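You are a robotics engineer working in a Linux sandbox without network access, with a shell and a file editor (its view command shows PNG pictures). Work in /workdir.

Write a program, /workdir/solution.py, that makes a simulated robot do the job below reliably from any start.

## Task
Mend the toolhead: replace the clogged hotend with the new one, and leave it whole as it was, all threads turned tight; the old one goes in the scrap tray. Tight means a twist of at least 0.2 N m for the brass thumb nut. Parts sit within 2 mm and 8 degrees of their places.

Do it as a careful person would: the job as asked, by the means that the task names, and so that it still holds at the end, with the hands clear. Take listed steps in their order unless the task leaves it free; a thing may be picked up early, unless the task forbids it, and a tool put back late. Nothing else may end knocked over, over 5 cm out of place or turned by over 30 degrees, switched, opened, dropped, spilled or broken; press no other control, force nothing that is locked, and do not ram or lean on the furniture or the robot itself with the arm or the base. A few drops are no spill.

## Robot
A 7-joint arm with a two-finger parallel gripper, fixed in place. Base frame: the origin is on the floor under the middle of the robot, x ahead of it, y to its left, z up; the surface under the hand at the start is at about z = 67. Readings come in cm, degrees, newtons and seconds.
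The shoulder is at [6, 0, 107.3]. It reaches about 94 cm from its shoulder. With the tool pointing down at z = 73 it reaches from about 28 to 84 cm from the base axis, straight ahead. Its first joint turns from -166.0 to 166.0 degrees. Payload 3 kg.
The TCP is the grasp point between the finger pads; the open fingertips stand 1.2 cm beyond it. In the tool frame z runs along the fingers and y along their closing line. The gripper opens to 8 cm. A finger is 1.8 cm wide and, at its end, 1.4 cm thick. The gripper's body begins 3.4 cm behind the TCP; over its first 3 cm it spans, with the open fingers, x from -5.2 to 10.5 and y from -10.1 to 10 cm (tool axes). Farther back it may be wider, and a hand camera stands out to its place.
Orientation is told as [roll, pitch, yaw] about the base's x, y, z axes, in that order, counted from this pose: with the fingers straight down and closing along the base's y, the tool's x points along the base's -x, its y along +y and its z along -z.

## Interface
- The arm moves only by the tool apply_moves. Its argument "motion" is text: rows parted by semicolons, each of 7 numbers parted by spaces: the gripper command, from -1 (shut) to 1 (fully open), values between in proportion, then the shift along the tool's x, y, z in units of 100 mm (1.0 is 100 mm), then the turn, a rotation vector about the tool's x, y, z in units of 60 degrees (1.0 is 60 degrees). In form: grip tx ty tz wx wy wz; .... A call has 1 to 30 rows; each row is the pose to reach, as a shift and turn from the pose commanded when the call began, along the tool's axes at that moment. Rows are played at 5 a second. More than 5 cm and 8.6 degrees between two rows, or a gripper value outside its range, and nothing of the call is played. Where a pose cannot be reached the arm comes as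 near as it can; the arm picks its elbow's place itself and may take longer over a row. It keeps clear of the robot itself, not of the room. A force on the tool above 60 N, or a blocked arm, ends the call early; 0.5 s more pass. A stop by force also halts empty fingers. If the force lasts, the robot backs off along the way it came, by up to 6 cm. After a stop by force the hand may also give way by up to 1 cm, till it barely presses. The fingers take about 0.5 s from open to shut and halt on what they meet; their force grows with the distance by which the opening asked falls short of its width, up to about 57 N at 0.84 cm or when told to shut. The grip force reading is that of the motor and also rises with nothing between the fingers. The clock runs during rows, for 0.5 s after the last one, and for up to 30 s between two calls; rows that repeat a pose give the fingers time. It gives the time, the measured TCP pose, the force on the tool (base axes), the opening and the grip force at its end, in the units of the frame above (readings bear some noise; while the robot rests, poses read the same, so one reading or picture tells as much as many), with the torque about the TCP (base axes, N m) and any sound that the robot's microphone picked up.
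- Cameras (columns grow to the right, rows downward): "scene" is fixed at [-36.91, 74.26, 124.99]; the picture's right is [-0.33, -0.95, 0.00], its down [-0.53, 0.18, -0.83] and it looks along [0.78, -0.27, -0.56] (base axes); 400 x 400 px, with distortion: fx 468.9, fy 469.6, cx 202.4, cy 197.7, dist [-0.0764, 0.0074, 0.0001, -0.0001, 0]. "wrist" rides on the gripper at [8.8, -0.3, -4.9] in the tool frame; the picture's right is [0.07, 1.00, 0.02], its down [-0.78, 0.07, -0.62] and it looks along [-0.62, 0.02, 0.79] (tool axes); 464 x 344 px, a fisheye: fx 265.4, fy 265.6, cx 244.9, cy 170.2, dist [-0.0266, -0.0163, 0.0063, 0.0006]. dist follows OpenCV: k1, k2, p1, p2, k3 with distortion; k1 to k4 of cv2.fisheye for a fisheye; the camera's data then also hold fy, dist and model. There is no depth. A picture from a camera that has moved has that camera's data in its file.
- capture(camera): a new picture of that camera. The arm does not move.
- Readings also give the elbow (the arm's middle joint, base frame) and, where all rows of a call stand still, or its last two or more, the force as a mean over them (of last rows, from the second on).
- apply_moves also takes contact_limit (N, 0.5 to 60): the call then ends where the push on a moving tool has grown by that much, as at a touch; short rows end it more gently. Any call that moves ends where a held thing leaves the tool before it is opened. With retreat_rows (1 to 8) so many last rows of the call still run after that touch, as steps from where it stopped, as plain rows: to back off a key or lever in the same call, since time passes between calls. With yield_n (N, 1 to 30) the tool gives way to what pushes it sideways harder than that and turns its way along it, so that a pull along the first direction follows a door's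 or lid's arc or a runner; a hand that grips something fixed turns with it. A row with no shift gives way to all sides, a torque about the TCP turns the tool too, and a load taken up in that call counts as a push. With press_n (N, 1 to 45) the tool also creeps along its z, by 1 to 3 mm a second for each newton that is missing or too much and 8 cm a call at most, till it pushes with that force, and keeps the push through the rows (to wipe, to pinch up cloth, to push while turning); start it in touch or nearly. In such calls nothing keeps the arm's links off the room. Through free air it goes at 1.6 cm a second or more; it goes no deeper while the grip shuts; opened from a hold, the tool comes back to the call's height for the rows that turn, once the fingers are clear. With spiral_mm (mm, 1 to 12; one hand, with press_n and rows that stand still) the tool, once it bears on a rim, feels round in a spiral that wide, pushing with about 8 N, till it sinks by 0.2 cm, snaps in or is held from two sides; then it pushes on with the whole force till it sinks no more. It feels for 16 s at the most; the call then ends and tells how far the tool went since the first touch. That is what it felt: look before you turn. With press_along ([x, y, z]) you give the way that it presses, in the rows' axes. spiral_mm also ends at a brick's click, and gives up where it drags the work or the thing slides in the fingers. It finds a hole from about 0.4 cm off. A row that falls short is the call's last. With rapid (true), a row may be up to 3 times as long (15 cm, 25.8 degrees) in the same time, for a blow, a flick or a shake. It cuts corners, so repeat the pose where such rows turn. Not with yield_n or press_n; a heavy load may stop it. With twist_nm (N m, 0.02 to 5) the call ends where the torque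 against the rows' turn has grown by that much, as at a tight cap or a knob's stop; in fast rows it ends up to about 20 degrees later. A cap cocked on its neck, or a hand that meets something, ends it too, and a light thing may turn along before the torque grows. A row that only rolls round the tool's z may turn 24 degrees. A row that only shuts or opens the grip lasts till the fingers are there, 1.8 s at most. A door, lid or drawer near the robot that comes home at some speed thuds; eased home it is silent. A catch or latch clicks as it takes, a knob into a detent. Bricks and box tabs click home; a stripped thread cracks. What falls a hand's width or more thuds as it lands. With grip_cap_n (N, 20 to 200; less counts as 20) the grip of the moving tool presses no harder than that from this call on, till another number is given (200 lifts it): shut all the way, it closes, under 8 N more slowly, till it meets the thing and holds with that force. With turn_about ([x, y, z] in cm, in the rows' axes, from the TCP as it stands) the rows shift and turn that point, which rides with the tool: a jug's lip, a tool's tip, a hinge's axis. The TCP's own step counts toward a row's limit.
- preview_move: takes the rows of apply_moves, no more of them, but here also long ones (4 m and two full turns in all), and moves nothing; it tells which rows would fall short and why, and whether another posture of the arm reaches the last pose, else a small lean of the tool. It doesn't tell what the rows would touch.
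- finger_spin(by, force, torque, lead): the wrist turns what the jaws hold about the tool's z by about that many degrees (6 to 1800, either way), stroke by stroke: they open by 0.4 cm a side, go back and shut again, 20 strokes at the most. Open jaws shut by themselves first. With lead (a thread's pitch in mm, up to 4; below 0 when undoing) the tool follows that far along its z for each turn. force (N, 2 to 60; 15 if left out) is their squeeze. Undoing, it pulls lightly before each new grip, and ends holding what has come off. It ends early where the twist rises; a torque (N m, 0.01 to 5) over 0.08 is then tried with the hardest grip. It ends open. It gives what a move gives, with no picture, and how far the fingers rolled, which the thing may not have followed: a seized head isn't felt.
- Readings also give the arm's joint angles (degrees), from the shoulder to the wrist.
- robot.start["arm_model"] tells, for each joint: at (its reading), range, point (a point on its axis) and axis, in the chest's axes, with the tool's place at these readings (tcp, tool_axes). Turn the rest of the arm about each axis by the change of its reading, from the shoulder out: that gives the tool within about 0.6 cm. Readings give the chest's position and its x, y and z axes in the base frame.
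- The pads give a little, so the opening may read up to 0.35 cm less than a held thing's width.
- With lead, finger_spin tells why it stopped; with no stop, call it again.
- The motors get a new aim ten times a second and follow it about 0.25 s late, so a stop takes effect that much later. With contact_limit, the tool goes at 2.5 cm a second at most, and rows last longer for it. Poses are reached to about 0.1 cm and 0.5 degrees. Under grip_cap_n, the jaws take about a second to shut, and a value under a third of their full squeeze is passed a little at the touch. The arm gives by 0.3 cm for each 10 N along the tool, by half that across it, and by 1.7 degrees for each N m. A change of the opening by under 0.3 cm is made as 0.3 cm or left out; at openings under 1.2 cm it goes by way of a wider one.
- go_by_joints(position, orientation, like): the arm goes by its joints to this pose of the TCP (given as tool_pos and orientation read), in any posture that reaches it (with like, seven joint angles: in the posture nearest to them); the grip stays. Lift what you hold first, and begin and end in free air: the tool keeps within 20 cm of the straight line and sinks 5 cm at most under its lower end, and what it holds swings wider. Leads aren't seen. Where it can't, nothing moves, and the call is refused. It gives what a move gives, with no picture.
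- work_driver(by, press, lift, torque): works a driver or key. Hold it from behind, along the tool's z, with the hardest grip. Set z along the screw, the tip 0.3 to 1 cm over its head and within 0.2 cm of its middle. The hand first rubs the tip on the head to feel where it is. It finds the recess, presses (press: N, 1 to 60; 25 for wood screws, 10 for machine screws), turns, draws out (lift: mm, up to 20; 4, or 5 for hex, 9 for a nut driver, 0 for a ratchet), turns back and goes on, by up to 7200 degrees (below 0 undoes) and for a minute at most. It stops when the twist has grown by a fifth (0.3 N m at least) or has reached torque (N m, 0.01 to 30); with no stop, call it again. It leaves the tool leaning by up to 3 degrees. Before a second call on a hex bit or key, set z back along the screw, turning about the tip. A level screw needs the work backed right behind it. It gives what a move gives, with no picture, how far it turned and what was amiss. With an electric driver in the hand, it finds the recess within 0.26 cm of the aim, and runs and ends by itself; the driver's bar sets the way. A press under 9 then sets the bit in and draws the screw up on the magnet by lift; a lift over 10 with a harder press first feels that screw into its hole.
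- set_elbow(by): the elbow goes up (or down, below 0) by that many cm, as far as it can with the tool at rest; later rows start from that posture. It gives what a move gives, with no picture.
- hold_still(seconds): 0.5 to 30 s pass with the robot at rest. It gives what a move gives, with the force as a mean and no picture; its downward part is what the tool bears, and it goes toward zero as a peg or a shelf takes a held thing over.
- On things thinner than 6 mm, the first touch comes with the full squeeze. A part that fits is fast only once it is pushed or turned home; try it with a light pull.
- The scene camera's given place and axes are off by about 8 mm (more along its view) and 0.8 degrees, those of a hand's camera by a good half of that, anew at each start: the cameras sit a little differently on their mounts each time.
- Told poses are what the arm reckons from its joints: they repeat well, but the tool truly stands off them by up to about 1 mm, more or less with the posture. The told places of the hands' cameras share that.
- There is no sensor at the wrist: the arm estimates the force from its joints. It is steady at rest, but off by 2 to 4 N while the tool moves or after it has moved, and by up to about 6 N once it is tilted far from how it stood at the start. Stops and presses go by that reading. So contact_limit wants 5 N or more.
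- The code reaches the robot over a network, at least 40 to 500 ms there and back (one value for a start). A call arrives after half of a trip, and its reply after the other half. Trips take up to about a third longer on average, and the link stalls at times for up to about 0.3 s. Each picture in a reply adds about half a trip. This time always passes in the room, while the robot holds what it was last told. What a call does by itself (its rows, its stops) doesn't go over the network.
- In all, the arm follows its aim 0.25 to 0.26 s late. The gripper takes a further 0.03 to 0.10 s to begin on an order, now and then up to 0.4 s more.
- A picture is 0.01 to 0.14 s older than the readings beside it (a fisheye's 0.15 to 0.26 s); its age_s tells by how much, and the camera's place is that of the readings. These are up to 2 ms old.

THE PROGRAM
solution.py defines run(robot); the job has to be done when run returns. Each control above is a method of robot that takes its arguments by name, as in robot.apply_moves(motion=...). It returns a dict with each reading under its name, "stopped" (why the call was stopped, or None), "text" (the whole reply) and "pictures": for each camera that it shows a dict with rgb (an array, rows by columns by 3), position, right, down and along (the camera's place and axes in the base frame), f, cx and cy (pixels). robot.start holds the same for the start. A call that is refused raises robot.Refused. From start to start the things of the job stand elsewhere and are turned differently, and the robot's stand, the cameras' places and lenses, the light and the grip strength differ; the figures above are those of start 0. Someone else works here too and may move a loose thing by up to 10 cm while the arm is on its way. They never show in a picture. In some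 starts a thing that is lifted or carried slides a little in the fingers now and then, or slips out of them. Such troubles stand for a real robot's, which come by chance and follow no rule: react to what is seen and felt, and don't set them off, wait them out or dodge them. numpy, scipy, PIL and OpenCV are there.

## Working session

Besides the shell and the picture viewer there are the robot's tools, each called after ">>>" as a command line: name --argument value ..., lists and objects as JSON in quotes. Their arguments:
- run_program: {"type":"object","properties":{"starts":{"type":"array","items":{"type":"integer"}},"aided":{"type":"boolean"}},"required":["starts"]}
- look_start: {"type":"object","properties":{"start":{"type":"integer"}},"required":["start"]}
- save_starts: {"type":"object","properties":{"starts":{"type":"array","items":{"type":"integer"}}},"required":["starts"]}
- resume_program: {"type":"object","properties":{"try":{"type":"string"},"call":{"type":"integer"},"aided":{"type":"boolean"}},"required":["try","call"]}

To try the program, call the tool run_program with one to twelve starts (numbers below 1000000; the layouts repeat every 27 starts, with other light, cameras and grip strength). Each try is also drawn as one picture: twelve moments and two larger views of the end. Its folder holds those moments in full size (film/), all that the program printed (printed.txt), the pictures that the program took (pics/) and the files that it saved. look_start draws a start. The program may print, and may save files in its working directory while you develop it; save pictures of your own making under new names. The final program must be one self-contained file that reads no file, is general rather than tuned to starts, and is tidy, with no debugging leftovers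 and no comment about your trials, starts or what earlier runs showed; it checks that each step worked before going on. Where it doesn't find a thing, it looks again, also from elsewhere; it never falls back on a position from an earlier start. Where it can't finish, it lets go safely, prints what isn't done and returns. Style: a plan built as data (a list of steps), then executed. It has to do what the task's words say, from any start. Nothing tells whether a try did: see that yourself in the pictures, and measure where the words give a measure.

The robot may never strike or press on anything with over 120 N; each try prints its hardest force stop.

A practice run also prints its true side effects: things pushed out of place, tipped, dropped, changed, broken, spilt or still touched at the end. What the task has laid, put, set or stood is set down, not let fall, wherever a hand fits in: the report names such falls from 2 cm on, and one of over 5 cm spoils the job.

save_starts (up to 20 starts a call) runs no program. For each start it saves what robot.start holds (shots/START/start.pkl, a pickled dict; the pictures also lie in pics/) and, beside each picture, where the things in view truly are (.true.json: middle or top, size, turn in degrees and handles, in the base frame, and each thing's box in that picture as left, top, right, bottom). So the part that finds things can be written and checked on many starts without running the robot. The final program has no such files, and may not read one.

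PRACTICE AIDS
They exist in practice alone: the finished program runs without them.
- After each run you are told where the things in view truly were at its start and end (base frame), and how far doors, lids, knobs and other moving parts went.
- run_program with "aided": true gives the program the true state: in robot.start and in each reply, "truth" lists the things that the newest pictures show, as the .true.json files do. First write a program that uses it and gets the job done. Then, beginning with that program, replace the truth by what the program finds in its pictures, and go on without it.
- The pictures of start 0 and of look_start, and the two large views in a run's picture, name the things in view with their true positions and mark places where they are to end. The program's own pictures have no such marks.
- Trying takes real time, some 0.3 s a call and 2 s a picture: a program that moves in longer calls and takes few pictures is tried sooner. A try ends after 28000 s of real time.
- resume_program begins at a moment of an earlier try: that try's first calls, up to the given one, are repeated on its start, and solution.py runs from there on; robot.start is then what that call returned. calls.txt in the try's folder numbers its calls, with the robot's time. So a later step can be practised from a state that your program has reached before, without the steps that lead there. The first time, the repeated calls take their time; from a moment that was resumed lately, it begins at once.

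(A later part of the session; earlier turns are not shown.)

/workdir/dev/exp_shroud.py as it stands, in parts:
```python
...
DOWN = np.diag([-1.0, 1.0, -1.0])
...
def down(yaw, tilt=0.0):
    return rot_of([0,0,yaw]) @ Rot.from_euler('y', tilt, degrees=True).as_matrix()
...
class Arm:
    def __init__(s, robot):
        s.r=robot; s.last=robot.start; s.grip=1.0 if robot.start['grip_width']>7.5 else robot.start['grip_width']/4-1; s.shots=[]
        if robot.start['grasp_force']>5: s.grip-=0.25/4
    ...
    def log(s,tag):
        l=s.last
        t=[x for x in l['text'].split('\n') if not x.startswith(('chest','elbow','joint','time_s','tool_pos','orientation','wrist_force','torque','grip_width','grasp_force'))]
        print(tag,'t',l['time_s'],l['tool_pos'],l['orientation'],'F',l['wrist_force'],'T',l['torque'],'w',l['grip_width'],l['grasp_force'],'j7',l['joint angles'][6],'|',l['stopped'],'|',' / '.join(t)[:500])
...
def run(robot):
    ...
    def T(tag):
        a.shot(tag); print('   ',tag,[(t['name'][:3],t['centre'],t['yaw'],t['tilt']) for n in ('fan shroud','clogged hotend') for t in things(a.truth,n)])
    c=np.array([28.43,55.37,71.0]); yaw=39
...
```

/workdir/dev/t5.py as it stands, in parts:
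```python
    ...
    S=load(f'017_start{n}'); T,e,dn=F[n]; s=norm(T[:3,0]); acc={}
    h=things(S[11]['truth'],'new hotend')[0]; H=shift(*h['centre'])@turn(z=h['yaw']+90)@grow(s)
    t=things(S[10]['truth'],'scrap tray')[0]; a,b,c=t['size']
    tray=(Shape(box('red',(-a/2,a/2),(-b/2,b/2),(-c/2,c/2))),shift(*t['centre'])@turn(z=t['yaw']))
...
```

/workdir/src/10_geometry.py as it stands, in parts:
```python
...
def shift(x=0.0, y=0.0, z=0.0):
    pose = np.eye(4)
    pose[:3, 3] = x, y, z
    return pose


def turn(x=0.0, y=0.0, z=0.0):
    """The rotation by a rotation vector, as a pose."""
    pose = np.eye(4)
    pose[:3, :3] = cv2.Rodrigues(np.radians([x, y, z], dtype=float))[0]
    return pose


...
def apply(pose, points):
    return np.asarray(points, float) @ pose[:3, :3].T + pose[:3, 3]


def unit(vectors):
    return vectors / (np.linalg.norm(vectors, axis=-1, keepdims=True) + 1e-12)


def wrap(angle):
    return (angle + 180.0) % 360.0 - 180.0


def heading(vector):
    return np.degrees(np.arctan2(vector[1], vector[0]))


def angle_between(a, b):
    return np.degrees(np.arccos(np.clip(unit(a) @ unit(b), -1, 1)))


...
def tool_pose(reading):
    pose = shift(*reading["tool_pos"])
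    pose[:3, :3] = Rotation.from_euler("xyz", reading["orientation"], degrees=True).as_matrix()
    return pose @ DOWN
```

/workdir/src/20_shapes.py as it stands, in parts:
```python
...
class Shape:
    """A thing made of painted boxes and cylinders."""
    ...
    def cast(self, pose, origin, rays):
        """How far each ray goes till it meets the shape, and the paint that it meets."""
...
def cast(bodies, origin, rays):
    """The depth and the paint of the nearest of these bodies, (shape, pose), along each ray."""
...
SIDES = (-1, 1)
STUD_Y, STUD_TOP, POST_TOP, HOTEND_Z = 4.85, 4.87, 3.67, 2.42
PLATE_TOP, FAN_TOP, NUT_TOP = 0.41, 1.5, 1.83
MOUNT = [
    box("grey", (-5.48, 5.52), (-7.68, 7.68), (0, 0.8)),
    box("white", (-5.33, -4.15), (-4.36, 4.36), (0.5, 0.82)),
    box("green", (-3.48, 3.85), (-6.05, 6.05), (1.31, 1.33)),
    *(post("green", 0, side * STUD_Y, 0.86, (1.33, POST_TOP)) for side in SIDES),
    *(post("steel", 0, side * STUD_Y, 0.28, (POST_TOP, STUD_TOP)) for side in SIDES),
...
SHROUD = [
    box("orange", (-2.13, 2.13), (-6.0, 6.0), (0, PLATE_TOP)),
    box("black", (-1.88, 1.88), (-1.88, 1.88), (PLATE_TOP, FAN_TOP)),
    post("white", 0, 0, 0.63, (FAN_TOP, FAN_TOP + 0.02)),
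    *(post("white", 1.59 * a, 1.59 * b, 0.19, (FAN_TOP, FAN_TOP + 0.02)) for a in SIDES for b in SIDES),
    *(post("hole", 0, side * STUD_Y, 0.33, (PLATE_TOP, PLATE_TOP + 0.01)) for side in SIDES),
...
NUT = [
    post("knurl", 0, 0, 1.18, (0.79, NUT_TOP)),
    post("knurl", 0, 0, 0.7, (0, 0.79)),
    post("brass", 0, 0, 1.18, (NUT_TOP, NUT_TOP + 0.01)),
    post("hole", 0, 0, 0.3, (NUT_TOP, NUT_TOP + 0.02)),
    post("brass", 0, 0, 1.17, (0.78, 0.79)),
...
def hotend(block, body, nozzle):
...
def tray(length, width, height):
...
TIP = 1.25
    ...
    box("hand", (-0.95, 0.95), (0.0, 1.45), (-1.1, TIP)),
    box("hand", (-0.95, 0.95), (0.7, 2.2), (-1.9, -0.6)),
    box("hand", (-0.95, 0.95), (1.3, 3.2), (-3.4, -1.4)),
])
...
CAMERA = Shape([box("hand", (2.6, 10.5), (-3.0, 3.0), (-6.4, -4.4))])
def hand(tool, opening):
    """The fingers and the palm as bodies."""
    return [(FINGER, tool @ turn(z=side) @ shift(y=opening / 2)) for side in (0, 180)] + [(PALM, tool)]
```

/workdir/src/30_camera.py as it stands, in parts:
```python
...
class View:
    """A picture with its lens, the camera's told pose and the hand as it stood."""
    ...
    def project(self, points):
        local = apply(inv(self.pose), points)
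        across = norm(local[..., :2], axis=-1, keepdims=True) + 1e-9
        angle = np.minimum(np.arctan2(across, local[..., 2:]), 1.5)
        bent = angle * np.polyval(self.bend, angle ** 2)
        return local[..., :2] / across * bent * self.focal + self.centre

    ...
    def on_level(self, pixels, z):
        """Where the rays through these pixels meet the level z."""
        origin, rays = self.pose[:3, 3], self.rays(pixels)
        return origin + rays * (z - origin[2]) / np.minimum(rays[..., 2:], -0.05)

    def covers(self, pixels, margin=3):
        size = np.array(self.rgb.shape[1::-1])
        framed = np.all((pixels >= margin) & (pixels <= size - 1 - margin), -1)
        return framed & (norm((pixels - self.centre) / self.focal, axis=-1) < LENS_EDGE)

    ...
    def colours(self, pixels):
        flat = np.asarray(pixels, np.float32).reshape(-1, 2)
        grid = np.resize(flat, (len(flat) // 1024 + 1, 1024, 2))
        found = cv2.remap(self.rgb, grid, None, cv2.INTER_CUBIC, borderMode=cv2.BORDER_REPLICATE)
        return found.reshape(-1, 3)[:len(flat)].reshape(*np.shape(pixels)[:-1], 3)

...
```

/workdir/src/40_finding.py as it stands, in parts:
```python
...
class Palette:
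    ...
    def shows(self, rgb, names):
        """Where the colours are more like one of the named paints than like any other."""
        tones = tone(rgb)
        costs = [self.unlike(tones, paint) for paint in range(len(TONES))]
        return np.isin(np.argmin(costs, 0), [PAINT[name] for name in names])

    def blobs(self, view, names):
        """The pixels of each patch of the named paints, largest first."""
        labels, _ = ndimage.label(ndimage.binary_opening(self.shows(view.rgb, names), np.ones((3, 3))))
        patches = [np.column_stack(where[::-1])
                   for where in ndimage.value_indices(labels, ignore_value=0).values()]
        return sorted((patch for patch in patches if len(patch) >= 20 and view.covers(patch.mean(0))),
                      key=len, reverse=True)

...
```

```bash
cd /workdir && python - <<'E'
s=open('src/20_shapes.py').read()
s=s.replace("(0.7, 2.2), (-1.9, -0.6))","(0.7, 2.2), (-2.2, -0.9))").replace("(1.3, 3.2), (-3.4, -1.4))","(1.3, 3.2), (-3.4, -1.9))")
open('src/20_shapes.py','w').write(s)
E
cat > src/45_parts.py <<'E'


# ---------------------------------------------------------------- the loose things

class Part:
    """A loose thing, and where it was last seen. Each kind tells how it is found and held."""

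    solids = []             # its design
    marks = []              # the paints by which it is spotted,
    mark = (0, 0, 0)        # their middle
    area = (0, 0)           # and the least and most that can be seen of them (square cm)
    rests = [turn()]        # the ways in which it can lie
    yaws = range(0, 360, 15)
    holds = []              # (point between the pads, width there, fingertips' reach past it)
    spins, rolls, leans = (0, 180), (0,), (0,)  # how the hand may stand to it; 0 is square

    def __init__(self, name, size, seat=None, parking=(-12, -6)):
        self.name, self.size, self.seat, self.parking = name, size, seat, parking
        self.shape = Shape(self.solids, size)
        self.pose = None

    def righted(self, pose):
        """Of the poses that look alike, the one nearest to how the part is used."""
        return pose

    def grips(self):
        """The ways to hold it: (drawback, its pose in the tool's frame, its width there)."""
        for (index, (point, width, reach)), spin, roll, lean in itertools.product(
                enumerate(self.holds), self.spins, self.rolls, self.leans):
            tool = (shift(*self.size * np.array(point)) @ turn(x=roll) @ turn(z=spin) @ DOWN
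                    @ turn(y=lean) @ shift(z=self.size * reach - TIP))
            yield 25 * index + abs(roll) + abs(lean), inv(tool), self.size * width

    def is_square(self, grip):
        """Whether it can be fitted from this pose in the tool's frame."""
        point = apply(grip, self.size * np.array(self.holds[0][0]))
        return (abs(grip[1, 2]) < 0.1 and abs(grip[0, 2]) < 0.2 and grip[2, 2] < 0 and grip[0, 0] < -0.9
                and abs(point[0]) < 0.5 and TIP - 1.2 < point[2] < TIP)


class Nut(Part):
    solids, marks, mark, area = NUT, ["brass", "knurl"], (0, 0, 1.2), (1.2, 9)
    rests = [turn(), turn(y=60), turn(y=90), turn(y=180)]
    holds = [((0, 0, 1.31), 2.3, 0.5)]
    spins, leans = range(0, 360, 30), range(-180, 180, 10)

    def righted(self, pose):
        return pose @ turn(z=heading(pose[2]))

    def grips(self):
        return ((drawback, self.righted_in_hand(grip), width) for drawback, grip, width in super().grips())


class Shroud(Part):
    solids, marks, mark, area = SHROUD, ["orange"], (0, 3.9, PLATE_TOP), (4, 45)
    holds = [((0, 0, 1.0), 3.76, 0.35)]
    spins = (0, 90, 180, 270)

    def righted(self, pose):
        return pose if pose[:3, 0] @ self.pose[:3, 0] > 0 else pose @ turn(z=180)


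class Hotend(Part):
    solids, marks, mark, area = hotend("blue", "steel", "brass"), ["blue"], (-2.15, 0, 0), (0.8, 9)
    holds = [((0, 0, 0), 2.05, 0.7), ((-0.7, 0, 0), 2.05, 0.7), ((0.7, 0, 0), 2.05, 0.7)]
    rolls, leans = (0, -10, 10, -18, 18, -30, 30, -45, 45), (0, -12, 12, -24, 24, -36, 36, 46)

    def righted(self, pose):
        return max((pose @ turn(x=roll) for roll in range(0, 360, 90)), key=lambda same: same[2, 2])


class CloggedHotend(Hotend):
    solids, marks, mark, area = hotend("burnt", "burnt", "burnt"), ["burnt", "hole"], (-0.4, 0, 0), (3, 40)


class Tray(Part):
    marks, mark, area, yaws = ["red"], (0, 0, 1.3), (35, 200), range(0, 180, 10)

    def __init__(self, name, measures):
        self.solids = tray(*measures)
        super().__init__(name, 1.0)
E
python - <<'E'
s=open('/workdir/src/45_parts.py').read()
s=s.replace('''
    def grips(self):
        return ((drawback, self.righted_in_hand(grip), width) for drawback, grip, width in super().grips())
''','''
    def gripped(self, grip):
        return grip @ turn(z=heading(grip[1]) - 90)
''')
s=s.replace('''    def grips(self):
        """The ways''','''    def gripped(self, grip):
        """Likewise for a pose in the tool's frame."""
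        return grip

    def grips(self):
        """The ways''')
open('/workdir/src/45_parts.py','w').write(s)
E
cat > src/47_scene.py <<'E'


# ---------------------------------------------------------------- the workplace

CELL, MAP_REACH = 0.25, 42.0


class Scene:
    """What is known of the workplace. Its maps lie in the toolhead's frame."""

    def __init__(self, head, size, palette):
        self.head, self.size, self.palette = head, size, palette
        self.mount = Shape(MOUNT, size)
        cradle = shift(z=size * HOTEND_Z)
        nuts = [Nut(name, size, shift(0, size * side * STUD_Y, size * (POST_TOP + PLATE_TOP)), (-9, 9 * side))
                for name, side in zip(("right nut", "left nut"), SIDES)]
        mounted = [*nuts, Shroud("shroud", size, shift(z=size * POST_TOP), (-10, 0)),
                   CloggedHotend("clogged hotend", size, cradle)]
        for part in mounted:
            part.pose = head @ part.seat
        self.parts = {part.name: part for part in [*mounted, Hotend("new hotend", size, cradle)]}
        x, y = np.mgrid[-MAP_REACH:MAP_REACH:CELL, -MAP_REACH:MAP_REACH:CELL]
        self.cells = np.stack([x, y, 0 * x], -1)
        self.bare = np.zeros(x.shape, bool)  # where the bench has been seen free of other things
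        self.clutter = np.zeros(x.shape)     # how high the other things may stand

    @property
    def bench(self):
        return self.head[2, 3]

    def bodies(self, but=None):
        return [(self.mount, self.head)] + [(part.shape, part.pose) for part in self.parts.values()
                                            if part is not but and part.pose is not None]

    def read(self, chart, points):
        """A map's values under the points."""
        cells = np.rint((apply(inv(self.head), points)[..., :2] + MAP_REACH) / CELL).astype(int)
        return chart[tuple(np.moveaxis(np.clip(cells, 0, len(chart) - 1), -1, 0))]

    def heights(self, but=None, margin=0.0):
        """A map of how high things stand above the bench, each widened by the margin."""
        sky = self.head[:3, 3] + 2000 * UP
        rays = apply(self.head, self.cells.reshape(-1, 3)) - sky
        known = 2000 * (1 - cast(self.bodies(but), sky, rays)[0]).reshape(self.bare.shape)
        return ndimage.maximum_filter(np.maximum(known, self.clutter), 2 * round(margin / CELL) + 1)

    def sink(self, heights, points):
        """How deep the deepest of the points lies under a map of heights."""
        return (self.read(heights, points) + self.bench - points[..., 2]).max(-1)

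    def map_bench(self, views):
        """Maps the bare bench, low clutter, and the leaflets that slope up behind the toolhead."""
        seen, bare, shaded, paper = np.zeros((4, *self.bare.shape), bool)
        for view in views:
            pixels = view.project(apply(self.head, self.cells))
            shown = view.covers(pixels)
            shown[shown] = np.isinf(view.paints(self.bodies(), pixels[shown])[0])
            seen |= shown
            for chart, paints in ((bare, ["bench"]), (shaded, ["burnt", "brass"]), (paper, ["paper", "white"])):
                chart[shown] |= self.palette.shows(view.colours(pixels[shown]), paints)
        low = ndimage.binary_opening(seen & ~bare & ~shaded, np.ones((5, 5)))
        sheet = ndimage.binary_opening(paper & ~bare & (self.cells[..., 0] > 8), np.ones((4, 10)))
        slope = 1.5 * CELL * np.cumsum(np.maximum.accumulate(sheet, 0), 0)
        self.clutter = np.maximum(0.8 * low, np.minimum(ndimage.grey_closing(slope, (1, 40)), 30))
        self.bare = ndimage.binary_closing(bare, np.ones((5, 5)))

    def free_place(self, part):
        """The free place on the bench that is nearest to where the part is best kept, or None."""
        room = CELL * ndimage.distance_transform_edt(self.bare & (self.heights(but=part) <= 0))
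        places = self.cells[::4, ::4].reshape(-1, 3)
        places = places[np.argsort(norm(places[:, :2] - part.parking, axis=1))[:900]]
        free = self.read(room, apply(self.head, places[:, None] + part.shape.skin[::3])).min(1) > 2.6
        return self.head @ shift(*places[free][0]) if free.any() else None

    def refine(self, part, views, start, play=(0.3, 4.0), reaches=(8, 5, 3, 2)):
        """The part's pose near start (play: cm, degrees), and how sure it is; sure is above 1."""
        scene = self.bodies(but=part)

        def build(x):
            return [(part.shape, shift(*x[:3]) @ start @ turn(*x[3:]))]

        x, confirmed = fit(views, build, np.repeat(play, 3), reaches, scene, spacing=2.0)
        pose = build(x)[0][1]
        support = self.palette.support(views[-1], part.shape, [pose], scene)[0]
        log("refine", part.name, len(views), x, confirmed, support)  #dev
        return pose, min(confirmed / 0.25, support / 0.5)

    def confirm(self, part, views):
        """Whether the part is still about where it was; its pose is brought up to date."""
        pose, sure = self.refine(part, views, part.pose)
        if sure > 1:
            part.pose = pose
        return sure > 1

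    def guesses(self, part, view):
        """Likely poses of the part, from the patches of its colour in a view."""
        scene, camera = self.bodies(but=part), view.pose[:3, 3]
        mark, scored = part.size * np.array(part.mark), []
        for patch in self.palette.blobs(view, part.marks)[:12]:
            ray = view.rays(patch.mean(0))
            place = view.on_level(patch.mean(0), self.bench + 1)
            area = len(patch) * (norm(place - camera) / view.focal[0]) ** 2
            if not part.area[0] < area < part.area[1] or self.read(self.clutter, place) > 2:
                continue
            if norm(place - self.head[:3, 3]) > MAP_REACH:
                continue
            ground = max(self.bench, camera[2] + ray[2] * cast(scene, camera, ray[None])[0][0])
            poses = []
            for floor, rest in itertools.product({self.bench, ground}, part.rests):
                lying = rest @ shift(*-mark)
                place = view.on_level(patch.mean(0), floor - apply(lying, part.shape.skin)[:, 2].min())
                poses += [shift(*place) @ turn(z=yaw) @ lying for yaw in part.yaws]
            scored += zip(self.palette.support(view, part.shape, poses, scene), poses)
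        return [pose for score, pose in sorted(scored, key=lambda pair: -pair[0])[:4] if score > 0]

    def locate(self, part, views):
        """Whether the part is found in the last view; the earlier ones help to place it."""
        found = [self.refine(part, views, guess, (0.5, 12.0), (10, 7, 5, 3, 2))
                 for guess in self.guesses(part, views[-1])]
        pose, sure = max(found, key=lambda pair: pair[1], default=(None, 0))
        if sure > 1:
            part.pose = part.righted(pose)
        return sure > 1

    def measure_tray(self, view):
        """Whether the view shows the scrap tray, a red box of some 10 cm; it is added to the parts."""
        for patch in self.palette.blobs(view, ["red"])[:4]:
            rim = view.on_level(patch, self.bench + 2.6)
            middle, sides, yaw = cv2.minAreaRect(np.float32(rim[:, :2]))
            if not (7 < min(sides) and max(sides) < 18):
                continue
            start = shift(*middle, self.bench) @ turn(z=yaw)
            shape = Shape(tray(*sides, 2.6))

            def build(x):
                return [(shape, start @ shift(x[0], x[1]) @ turn(z=x[2]) @ np.diag([*1 + x[3:], 1]))]

            x, confirmed = fit([view], build, [1, 1, 5, 0.1, 0.1, 0.05], (8, 5, 3, 2), self.bodies())
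            log("tray", sides, x, confirmed)  #dev
            if confirmed > 0.6:
                part = Tray("scrap tray", np.array([*sides, 2.6]) * (1 + x[3:]))
                part.pose = start @ shift(x[0], x[1]) @ turn(z=x[2])
                self.parts[part.name] = part
                return True
        return False

    def head_in(self, view):
        """The toolhead's pose as this view has it, which cancels the arm's error in this posture."""
        def build(x):
            return [(self.mount, self.head @ shift(*x[:3]) @ turn(*x[3:]))]

        x, confirmed = fit([view], build, [0.1] * 3 + [0.15] * 3, (6, 4, 2, 2), self.bodies()[1:], 2.0)
        log("head_in", x, confirmed)  #dev
        return build(x)[0][1] if confirmed > 0.3 else self.head
E
cat > src/50_arm.py <<'E'


# ---------------------------------------------------------------- the arm

SHOULDER = np.array([6.0, 0.0, 107.3])
WRIST_MIDDLE, WRIST_PLAY = -45.0, 140.0  # the last joint's range, less a margin


class Setback(Exception):
    """A step has not worked, and may be tried again."""


def upright(point, yaw, lean=0.0, roll=0.0):
    """A tool pose with the fingers down. The camera looks along yaw; a lean raises it."""
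    return shift(*point) @ turn(z=yaw) @ DOWN @ turn(x=roll) @ turn(y=lean)


def yaw_and_tilt(tool):
    """A tool pose's turn about the vertical, and its tilt as a rotation vector."""
    rotation = Rotation.from_matrix((tool @ DOWN)[:3, :3])
    yaw = 2 * np.degrees(np.arctan2(*rotation.as_quat()[2:]))
    return yaw, (Rotation.from_euler("z", -yaw, degrees=True) * rotation).as_rotvec(degrees=True)


def wrist_angle(tool, near=WRIST_MIDDLE):
    """About where the last joint stands in a tool pose."""
    return near + wrap(heading(tool[:3, 3] - SHOULDER) - yaw_and_tilt(tool)[0] - near)


def comfortable(tool):
    """Whether the arm reaches a tool pose well within its joints' ranges."""
    outward = unit((tool[:3, 3] - SHOULDER) * [1, 1, 0])
    stretch = norm(apply(tool, [0, 0, -20.7]) - 8.8 * outward - SHOULDER)
    return (tool[2, 2] < -0.65 and tool[:3, 2] @ outward > -0.42 and stretch < 70.5
            and abs(wrist_angle(tool) - WRIST_MIDDLE) < WRIST_PLAY)


class Arm:
    """Moves the hand by poses in the base frame, and keeps the latest readings."""

    def __init__(self, robot):
        self.robot, self.reading = robot, robot.start
        self.aim = self.pose                     # the pose last commanded
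        self.opening = self.reading["grip_width"]  # the opening last commanded
        self.eye = np.eye(4)                     # the camera's true pose against its told one

    @property
    def pose(self):
        return tool_pose(self.reading)

    def look(self):
        self.reading = self.robot.hold_still(seconds=0.5)
        picture = self.robot.capture(camera="wrist")["pictures"]["wrist"]
        keep(picture, self)  #dev
        return View(picture, hand(self.pose, self.reading["grip_width"]), self.eye)

    def play(self, rows, **options):
        """Plays rows of (opening, shift, turn) in cm and degrees; tells whether all were played."""
        rows = np.array(rows, float)
        scaled = rows / [4, 10, 10, 10, 60, 60, 60] - [1, 0, 0, 0, 0, 0, 0]
        scaled[:, 0] = np.clip(scaled[:, 0], -1, 1)
        motion = "; ".join(" ".join(f"{value:.5f}" for value in row) for row in scaled)
        self.reading = self.robot.apply_moves(motion=motion, **options)
        self.opening = rows[-1, 0]
        self.aim = self.aim @ shift(*rows[-1, 1:4]) @ turn(*rows[-1, 4:])
        off = inv(self.aim) @ self.pose
        played = not self.reading["stopped"] and norm(off[:3, 3]) < 0.8 and np.trace(off) > 3.995
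        if not played:
            self.aim = self.pose
        return played

    def open(self, opening):
        self.play([(opening, 0, 0, 0, 0, 0, 0)])
        return self.reading["grip_width"]

    def line(self, goal, pace):
        """Poses, a row apart, to the goal; the hand turns the way that its last joint allows."""
        (yaw, tilt), (_, last_tilt) = yaw_and_tilt(self.aim), yaw_and_tilt(goal)
        here, way = self.aim[:3, 3], goal[:3, 3] - self.aim[:3, 3]
        swing = (wrap(heading(goal[:3, 3] - SHOULDER) - heading(here - SHOULDER))
                 + wrist_angle(self.aim, self.reading["joint angles"][6]) - wrist_angle(goal))
        count = int(max(norm(way) / pace, np.hypot(swing, norm(last_tilt - tilt)) / 7.5)) + 1
        return [shift(*here + part * way) @ turn(z=yaw + part * swing)
                @ turn(*tilt + part * (last_tilt - tilt)) @ DOWN for part in np.linspace(0, 1, count + 1)]

    def follow(self, poses, pace, **options):
        """Goes through the poses at up to pace cm a row; tells whether it has arrived."""
        path = [self.aim]
        for pose in poses:
            way = pose[:3, 3] - path[-1][:3, 3]
            count = int(norm(way) / pace / 1.2) + 1
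            path += [shift(*way * (step / count - 1)) @ pose for step in range(1, count + 1)]
        for first in range(1, len(path), 30):
            steps = [inv(self.aim) @ pose for pose in path[first:first + 30]]
            rows = [(self.opening, *step[:3, 3], *Rotation.from_matrix(step[:3, :3]).as_rotvec(degrees=True))
                    for step in steps]
            if not self.play(rows, **options):
                return False
        return True

    def move(self, goal, pace=3.5, **options):
        return self.follow(self.line(goal, pace)[1:], pace, **options)

    def feel(self, goal, pace=0.3, limit=6.0):
        """Moves gently to the goal, or till it touches something; tells whether it has arrived."""
        for _ in range(3):
            before = self.pose[:3, 3]
            if self.move(goal, pace, contact_limit=limit):
                return True
            if norm(self.pose[:3, 3] - before) < 0.1:
                break
        return False

    def approach(self, goal, heights):
        """Comes down over the goal by these heights, and learns meanwhile by how much the arm
        falls beside its aim. Gives the aim that makes up for it."""
        aim = goal
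        for height in heights:
            if self.feel(shift(z=height) @ aim):
                aim = shift(*0.8 * (goal - self.pose)[:2, 3]) @ aim
        return aim

    def raise_elbow(self):
        """Brings the elbow back up, once turning the hand has swung it aside."""
        if abs(self.reading["joint angles"][2]) > 35:
            self.reading = self.robot.set_elbow(by=20)
            self.aim = self.pose
E
cat > src/60_job.py <<'E'


# ---------------------------------------------------------------- handling things

FIRM, LIGHT = 0.9, 0.45  # how far under a thing's width the fingers are sent, for two strengths
LEANS = (-28, 48)        # how far the hand can lean with its fingertips on the bench

# Places to look from, in the toolhead's frame: x, y, z, yaw and lean of the hand.
MEASURING_VIEWS = [(0, 0, 17, 0, 0), (1, -1, 11, -50, 0), (0, 0, 12, 0, -15), (2, 0, 10, 0, 0),
                   (0, 0, 12, 0, 20), (0, 1, 11, 70, 0), (-1, 0, 11, 140, 0)]
SURVEY_VIEWS = [(-1, 10, 24, 0, 0), (-5, 8, 24, 0, 20), (-5, -10, 24, 0, 20), (-1, -12, 24, 0, 0)]
SEARCH_VIEWS = [(2, -4, 16, 90, 10), (0, 0, 18, 160, 10), (2, 6, 16, -50, 10), (0, -20, 20, 60, 10)]


class Handler:
    """Finds, takes, carries and sets down the parts."""

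    def __init__(self, robot):
        self.arm = Arm(robot)
        self.scene = None
        self.held, self.grip, self.width = None, None, 0.0  # grip: its pose in the tool's frame
        self.missed = []  # the tool poses of grips that have failed

    def hull(self, opening):
        """Points on the hand and on what it holds, in the tool's frame."""
        bodies = hand(np.eye(4), opening) + [(CAMERA, np.eye(4))]
        if self.held:
            bodies.append((self.held.shape, self.grip))
        return np.vstack([apply(pose, shape.skin) for shape, pose in bodies])

    def check_hold(self):
        """Keeps track of the held part, and notices when it has left the fingers."""
        part = self.held
        if part:
            part.pose = self.arm.pose @ self.grip
            if "left the tool" in str(self.arm.reading["stopped"]):
                self.arm.open(self.arm.opening)
            if self.arm.reading["grip_width"] < self.arm.opening + 0.15:
                self.held = None
                raise Setback(f"the {part.name} has slipped out of the fingers")

    def travel(self, goal):
        """Goes to the goal, or stops above it, rising no more than it takes to clear everything."""
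        pace = 2.0 if self.held else 3.5
        heights = self.scene.heights(but=self.held, margin=0.75)
        hull = self.hull(max(self.arm.opening, self.arm.reading["grip_width"]))
        path = np.array(self.arm.line(goal, pace))
        needed = path[:, 2, 3] + [self.scene.sink(heights, apply(pose, hull)) + 0.7 for pose in path]
        needed = ndimage.maximum_filter1d(needed, 3)
        arch = np.minimum(np.maximum.accumulate(needed), np.maximum.accumulate(needed[::-1])[::-1])
        path[:, 2, 3] = np.maximum(path[:, 2, 3], arch)
        arrived = self.arm.follow(path, pace)
        self.check_hold()
        if not arrived:
            self.arm.raise_elbow()
            raise Setback("the arm has not got where it was sent")

    def look_from(self, x, y, z, yaw, lean):
        self.travel(self.scene.head @ upright((x, y, z), yaw, lean))
        return self.arm.look()

    def look_at(self, part, yaw=0):
        place = apply(inv(self.scene.head), part.pose[:3, 3]) + apply(turn(z=yaw), [1.5, 0, 0])
        return self.look_from(place[0], place[1], 7 + part.shape.radius, yaw, 0)

    def find(self, part):
        """Looks for the part where it was, then all over the bench, and then closely."""
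        views = itertools.chain(
            (self.look_at(part) for _ in range(part.pose is not None)),
            (self.look_from(*place) for place in SURVEY_VIEWS + SEARCH_VIEWS))
        for view in views:
            if self.scene.locate(part, [view]):
                close = [self.look_at(part, 60)]
                if self.scene.locate(part, close) or self.scene.confirm(part, close):
                    self.scene.confirm(part, close + [self.look_at(part)])
                    truth(part)  #dev
                    return
                if self.scene.locate(part, [self.look_at(part)]):
                    return
        raise Setback(f"the {part.name} is nowhere to be seen")

    def choose_grip(self, part):
        """The best grip that leaves the hand clear: the part's pose in it, its width, the opening."""
        heights, options = self.scene.heights(but=part, margin=CELL), []
        hulls = {}
        for drawback, grip, width in part.grips():
            tool = part.pose @ inv(grip)
            if not comfortable(tool):
                continue
            drawback += 0.02 * abs(wrist_angle(tool)) + 100 * (not part.is_square(part.gripped(grip)))
            drawback += 60 * sum(np.allclose(tool, missed, atol=0.3) for missed in self.missed)
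            for gap, short in itertools.product((1.2, 0.6), (0, 0.2, 0.4, 0.6)):
                if width + gap not in hulls:
                    hulls[width + gap] = self.hull(width + gap)
                sink = self.scene.sink(heights, apply(tool @ shift(z=-short), hulls[width + gap])) + 0.1
                cost = drawback + 60 * short - 20 * gap + 2000 * max(sink, 0)
                options.append((cost, sink, shift(z=short) @ grip, width, width + gap))
        cost, sink, *choice = min(options, key=lambda option: option[0], default=(0, 1))
        log("grip", part.name, cost, sink, choice)  #dev
        if sink > 0.5:
            raise Setback(f"there is no room for the fingers at the {part.name}")
        return choice

    def take(self, part):
        """Picks the part up from wherever it lies now."""
        if self.held is part:
            return
        if part.lost:
            self.find(part)
        part.lost = True
        grip, width, self.arm.opening = self.choose_grip(part)
        self.travel(part.pose @ inv(grip) @ shift(z=-3.5))
        if not self.scene.confirm(part, [self.arm.look()]):
            raise Setback(f"the {part.name} is no longer where it was")
        truth(part)  #dev
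        grip, width, self.arm.opening = self.choose_grip(part)
        tool = part.pose @ inv(grip)
        self.travel(tool @ shift(z=-2.5))
        self.arm.feel(tool @ shift(z=-2.0), 0.5)
        self.arm.feel(tool, 0.4)
        short = norm((self.arm.pose - tool)[:3, 3])
        if short > 0.35 or abs(self.arm.open(width - FIRM) - width) > 0.45:
            self.missed.append(tool)
            self.back_off(width + 1.2)
            raise Setback(f"the fingers have not got hold of the {part.name}")
        self.hold(part)
        lifted = self.arm.feel(shift(z=1.6) @ self.arm.aim, 0.4, 15)
        self.check_hold()
        if not lifted:
            self.arm.feel(tool)
            self.let_go()
            raise Setback(f"the {part.name} is caught")

    def hold(self, part):
        self.held, self.width = part, self.arm.reading["grip_width"]
        self.grip = part.gripped(inv(self.arm.pose) @ part.pose)

    def check_grip(self, view):
        """Measures how the held part sits in the fingers, where it may have slid."""
        self.check_hold()
        part, tool = self.held, self.arm.pose
        pose, sure = self.scene.refine_held(part, view, tool, self.grip)
        if sure <= 1:
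            raise Setback(f"the {part.name} cannot be made out in the fingers")
        part.pose, self.grip = pose, inv(tool) @ pose
        truth(part)  #dev

    def back_off(self, opening):
        self.arm.open(opening)
        self.arm.move(self.arm.aim @ shift(z=-3.0), 1.5)

    def let_go(self):
        self.check_hold()
        part, self.held = self.held, None
        part.lost = part.pose[2, 2] < 0.98
        self.back_off(self.width + 1.0)

    def set_down(self, place):
        """Lowers the held part onto the place, as upright as the hand allows, and lets go."""
        part, up = self.held, self.grip[:3, 2]
        lean = np.clip(np.degrees(np.arctan2(up[0], -up[2])), *LEANS)
        roll = np.clip(-np.degrees(np.arcsin(up[1])), -15, 15)
        heights, hull = self.scene.heights(but=part), self.hull(self.width + 1.0)
        options = []
        for yaw in range(0, 360, 10):
            tool = place @ upright((0, 0, 0), yaw, lean, roll)
            lowest = apply(tool, hull)[:, 2].min()
            tool = shift(*(place - tool @ self.grip)[:2, 3], place[2, 3] - lowest) @ tool
            askew = angle_between((tool @ self.grip)[:3, 1], self.scene.head[:3, 1])
            sink = self.scene.sink(heights, apply(tool, hull))
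            options.append((askew + 500 * max(sink, 0) + 1000 * (not comfortable(tool)), tool))
        tool = min(options, key=lambda option: option[0])[1]
        self.travel(shift(z=1.2) @ tool)
        self.arm.feel(shift(z=0.5) @ tool, 0.5)
        self.arm.feel(shift(z=-1.0) @ tool, 0.2)
        self.check_hold()
        high = (self.arm.pose - tool)[2, 3]
        log("set_down", part.name, lean, roll, high)  #dev
        if not -0.8 < high < 0.8:
            self.arm.move(shift(z=2) @ self.arm.aim)
            return False
        self.let_go()
        return True

    def insert(self, part, seat, depth, nudges):
        """Lowers the held part to a seat, given in the toolhead's frame, that it enters by depth.
        Where it stands on an edge instead, it is tried again a little to the side."""
        self.travel(shift(z=depth + 0.8) @ self.scene.head @ seat @ inv(self.grip))
        for nudge in nudges:
            self.arm.feel(shift(z=depth + 0.7) @ self.scene.head @ seat @ inv(self.grip), 0.5)
            view = self.arm.look()
            self.check_grip(view)
            if not part.is_square(self.grip):
                raise Setback(f"the {part.name} has slid in the fingers")
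            goal = self.scene.head_in(view) @ shift(*nudge) @ seat @ inv(self.grip)
            aim = self.arm.approach(goal, [depth + 0.45, depth + 0.2])
            self.arm.feel(shift(z=-0.3) @ aim, 0.15, 7)
            self.check_hold()
            log("insert", part.name, nudge, (inv(self.scene.head) @ self.arm.pose - inv(self.scene.head) @ goal)[:3, 3])  #dev
            truth(part)  #dev
            if (self.arm.pose - goal)[2, 3] < 0.2:
                return
            self.arm.feel(shift(z=depth + 0.7) @ aim, 0.5, 20)
        raise Setback(f"the {part.name} does not go into its place")
E
echo
```

```text
(no output)
```

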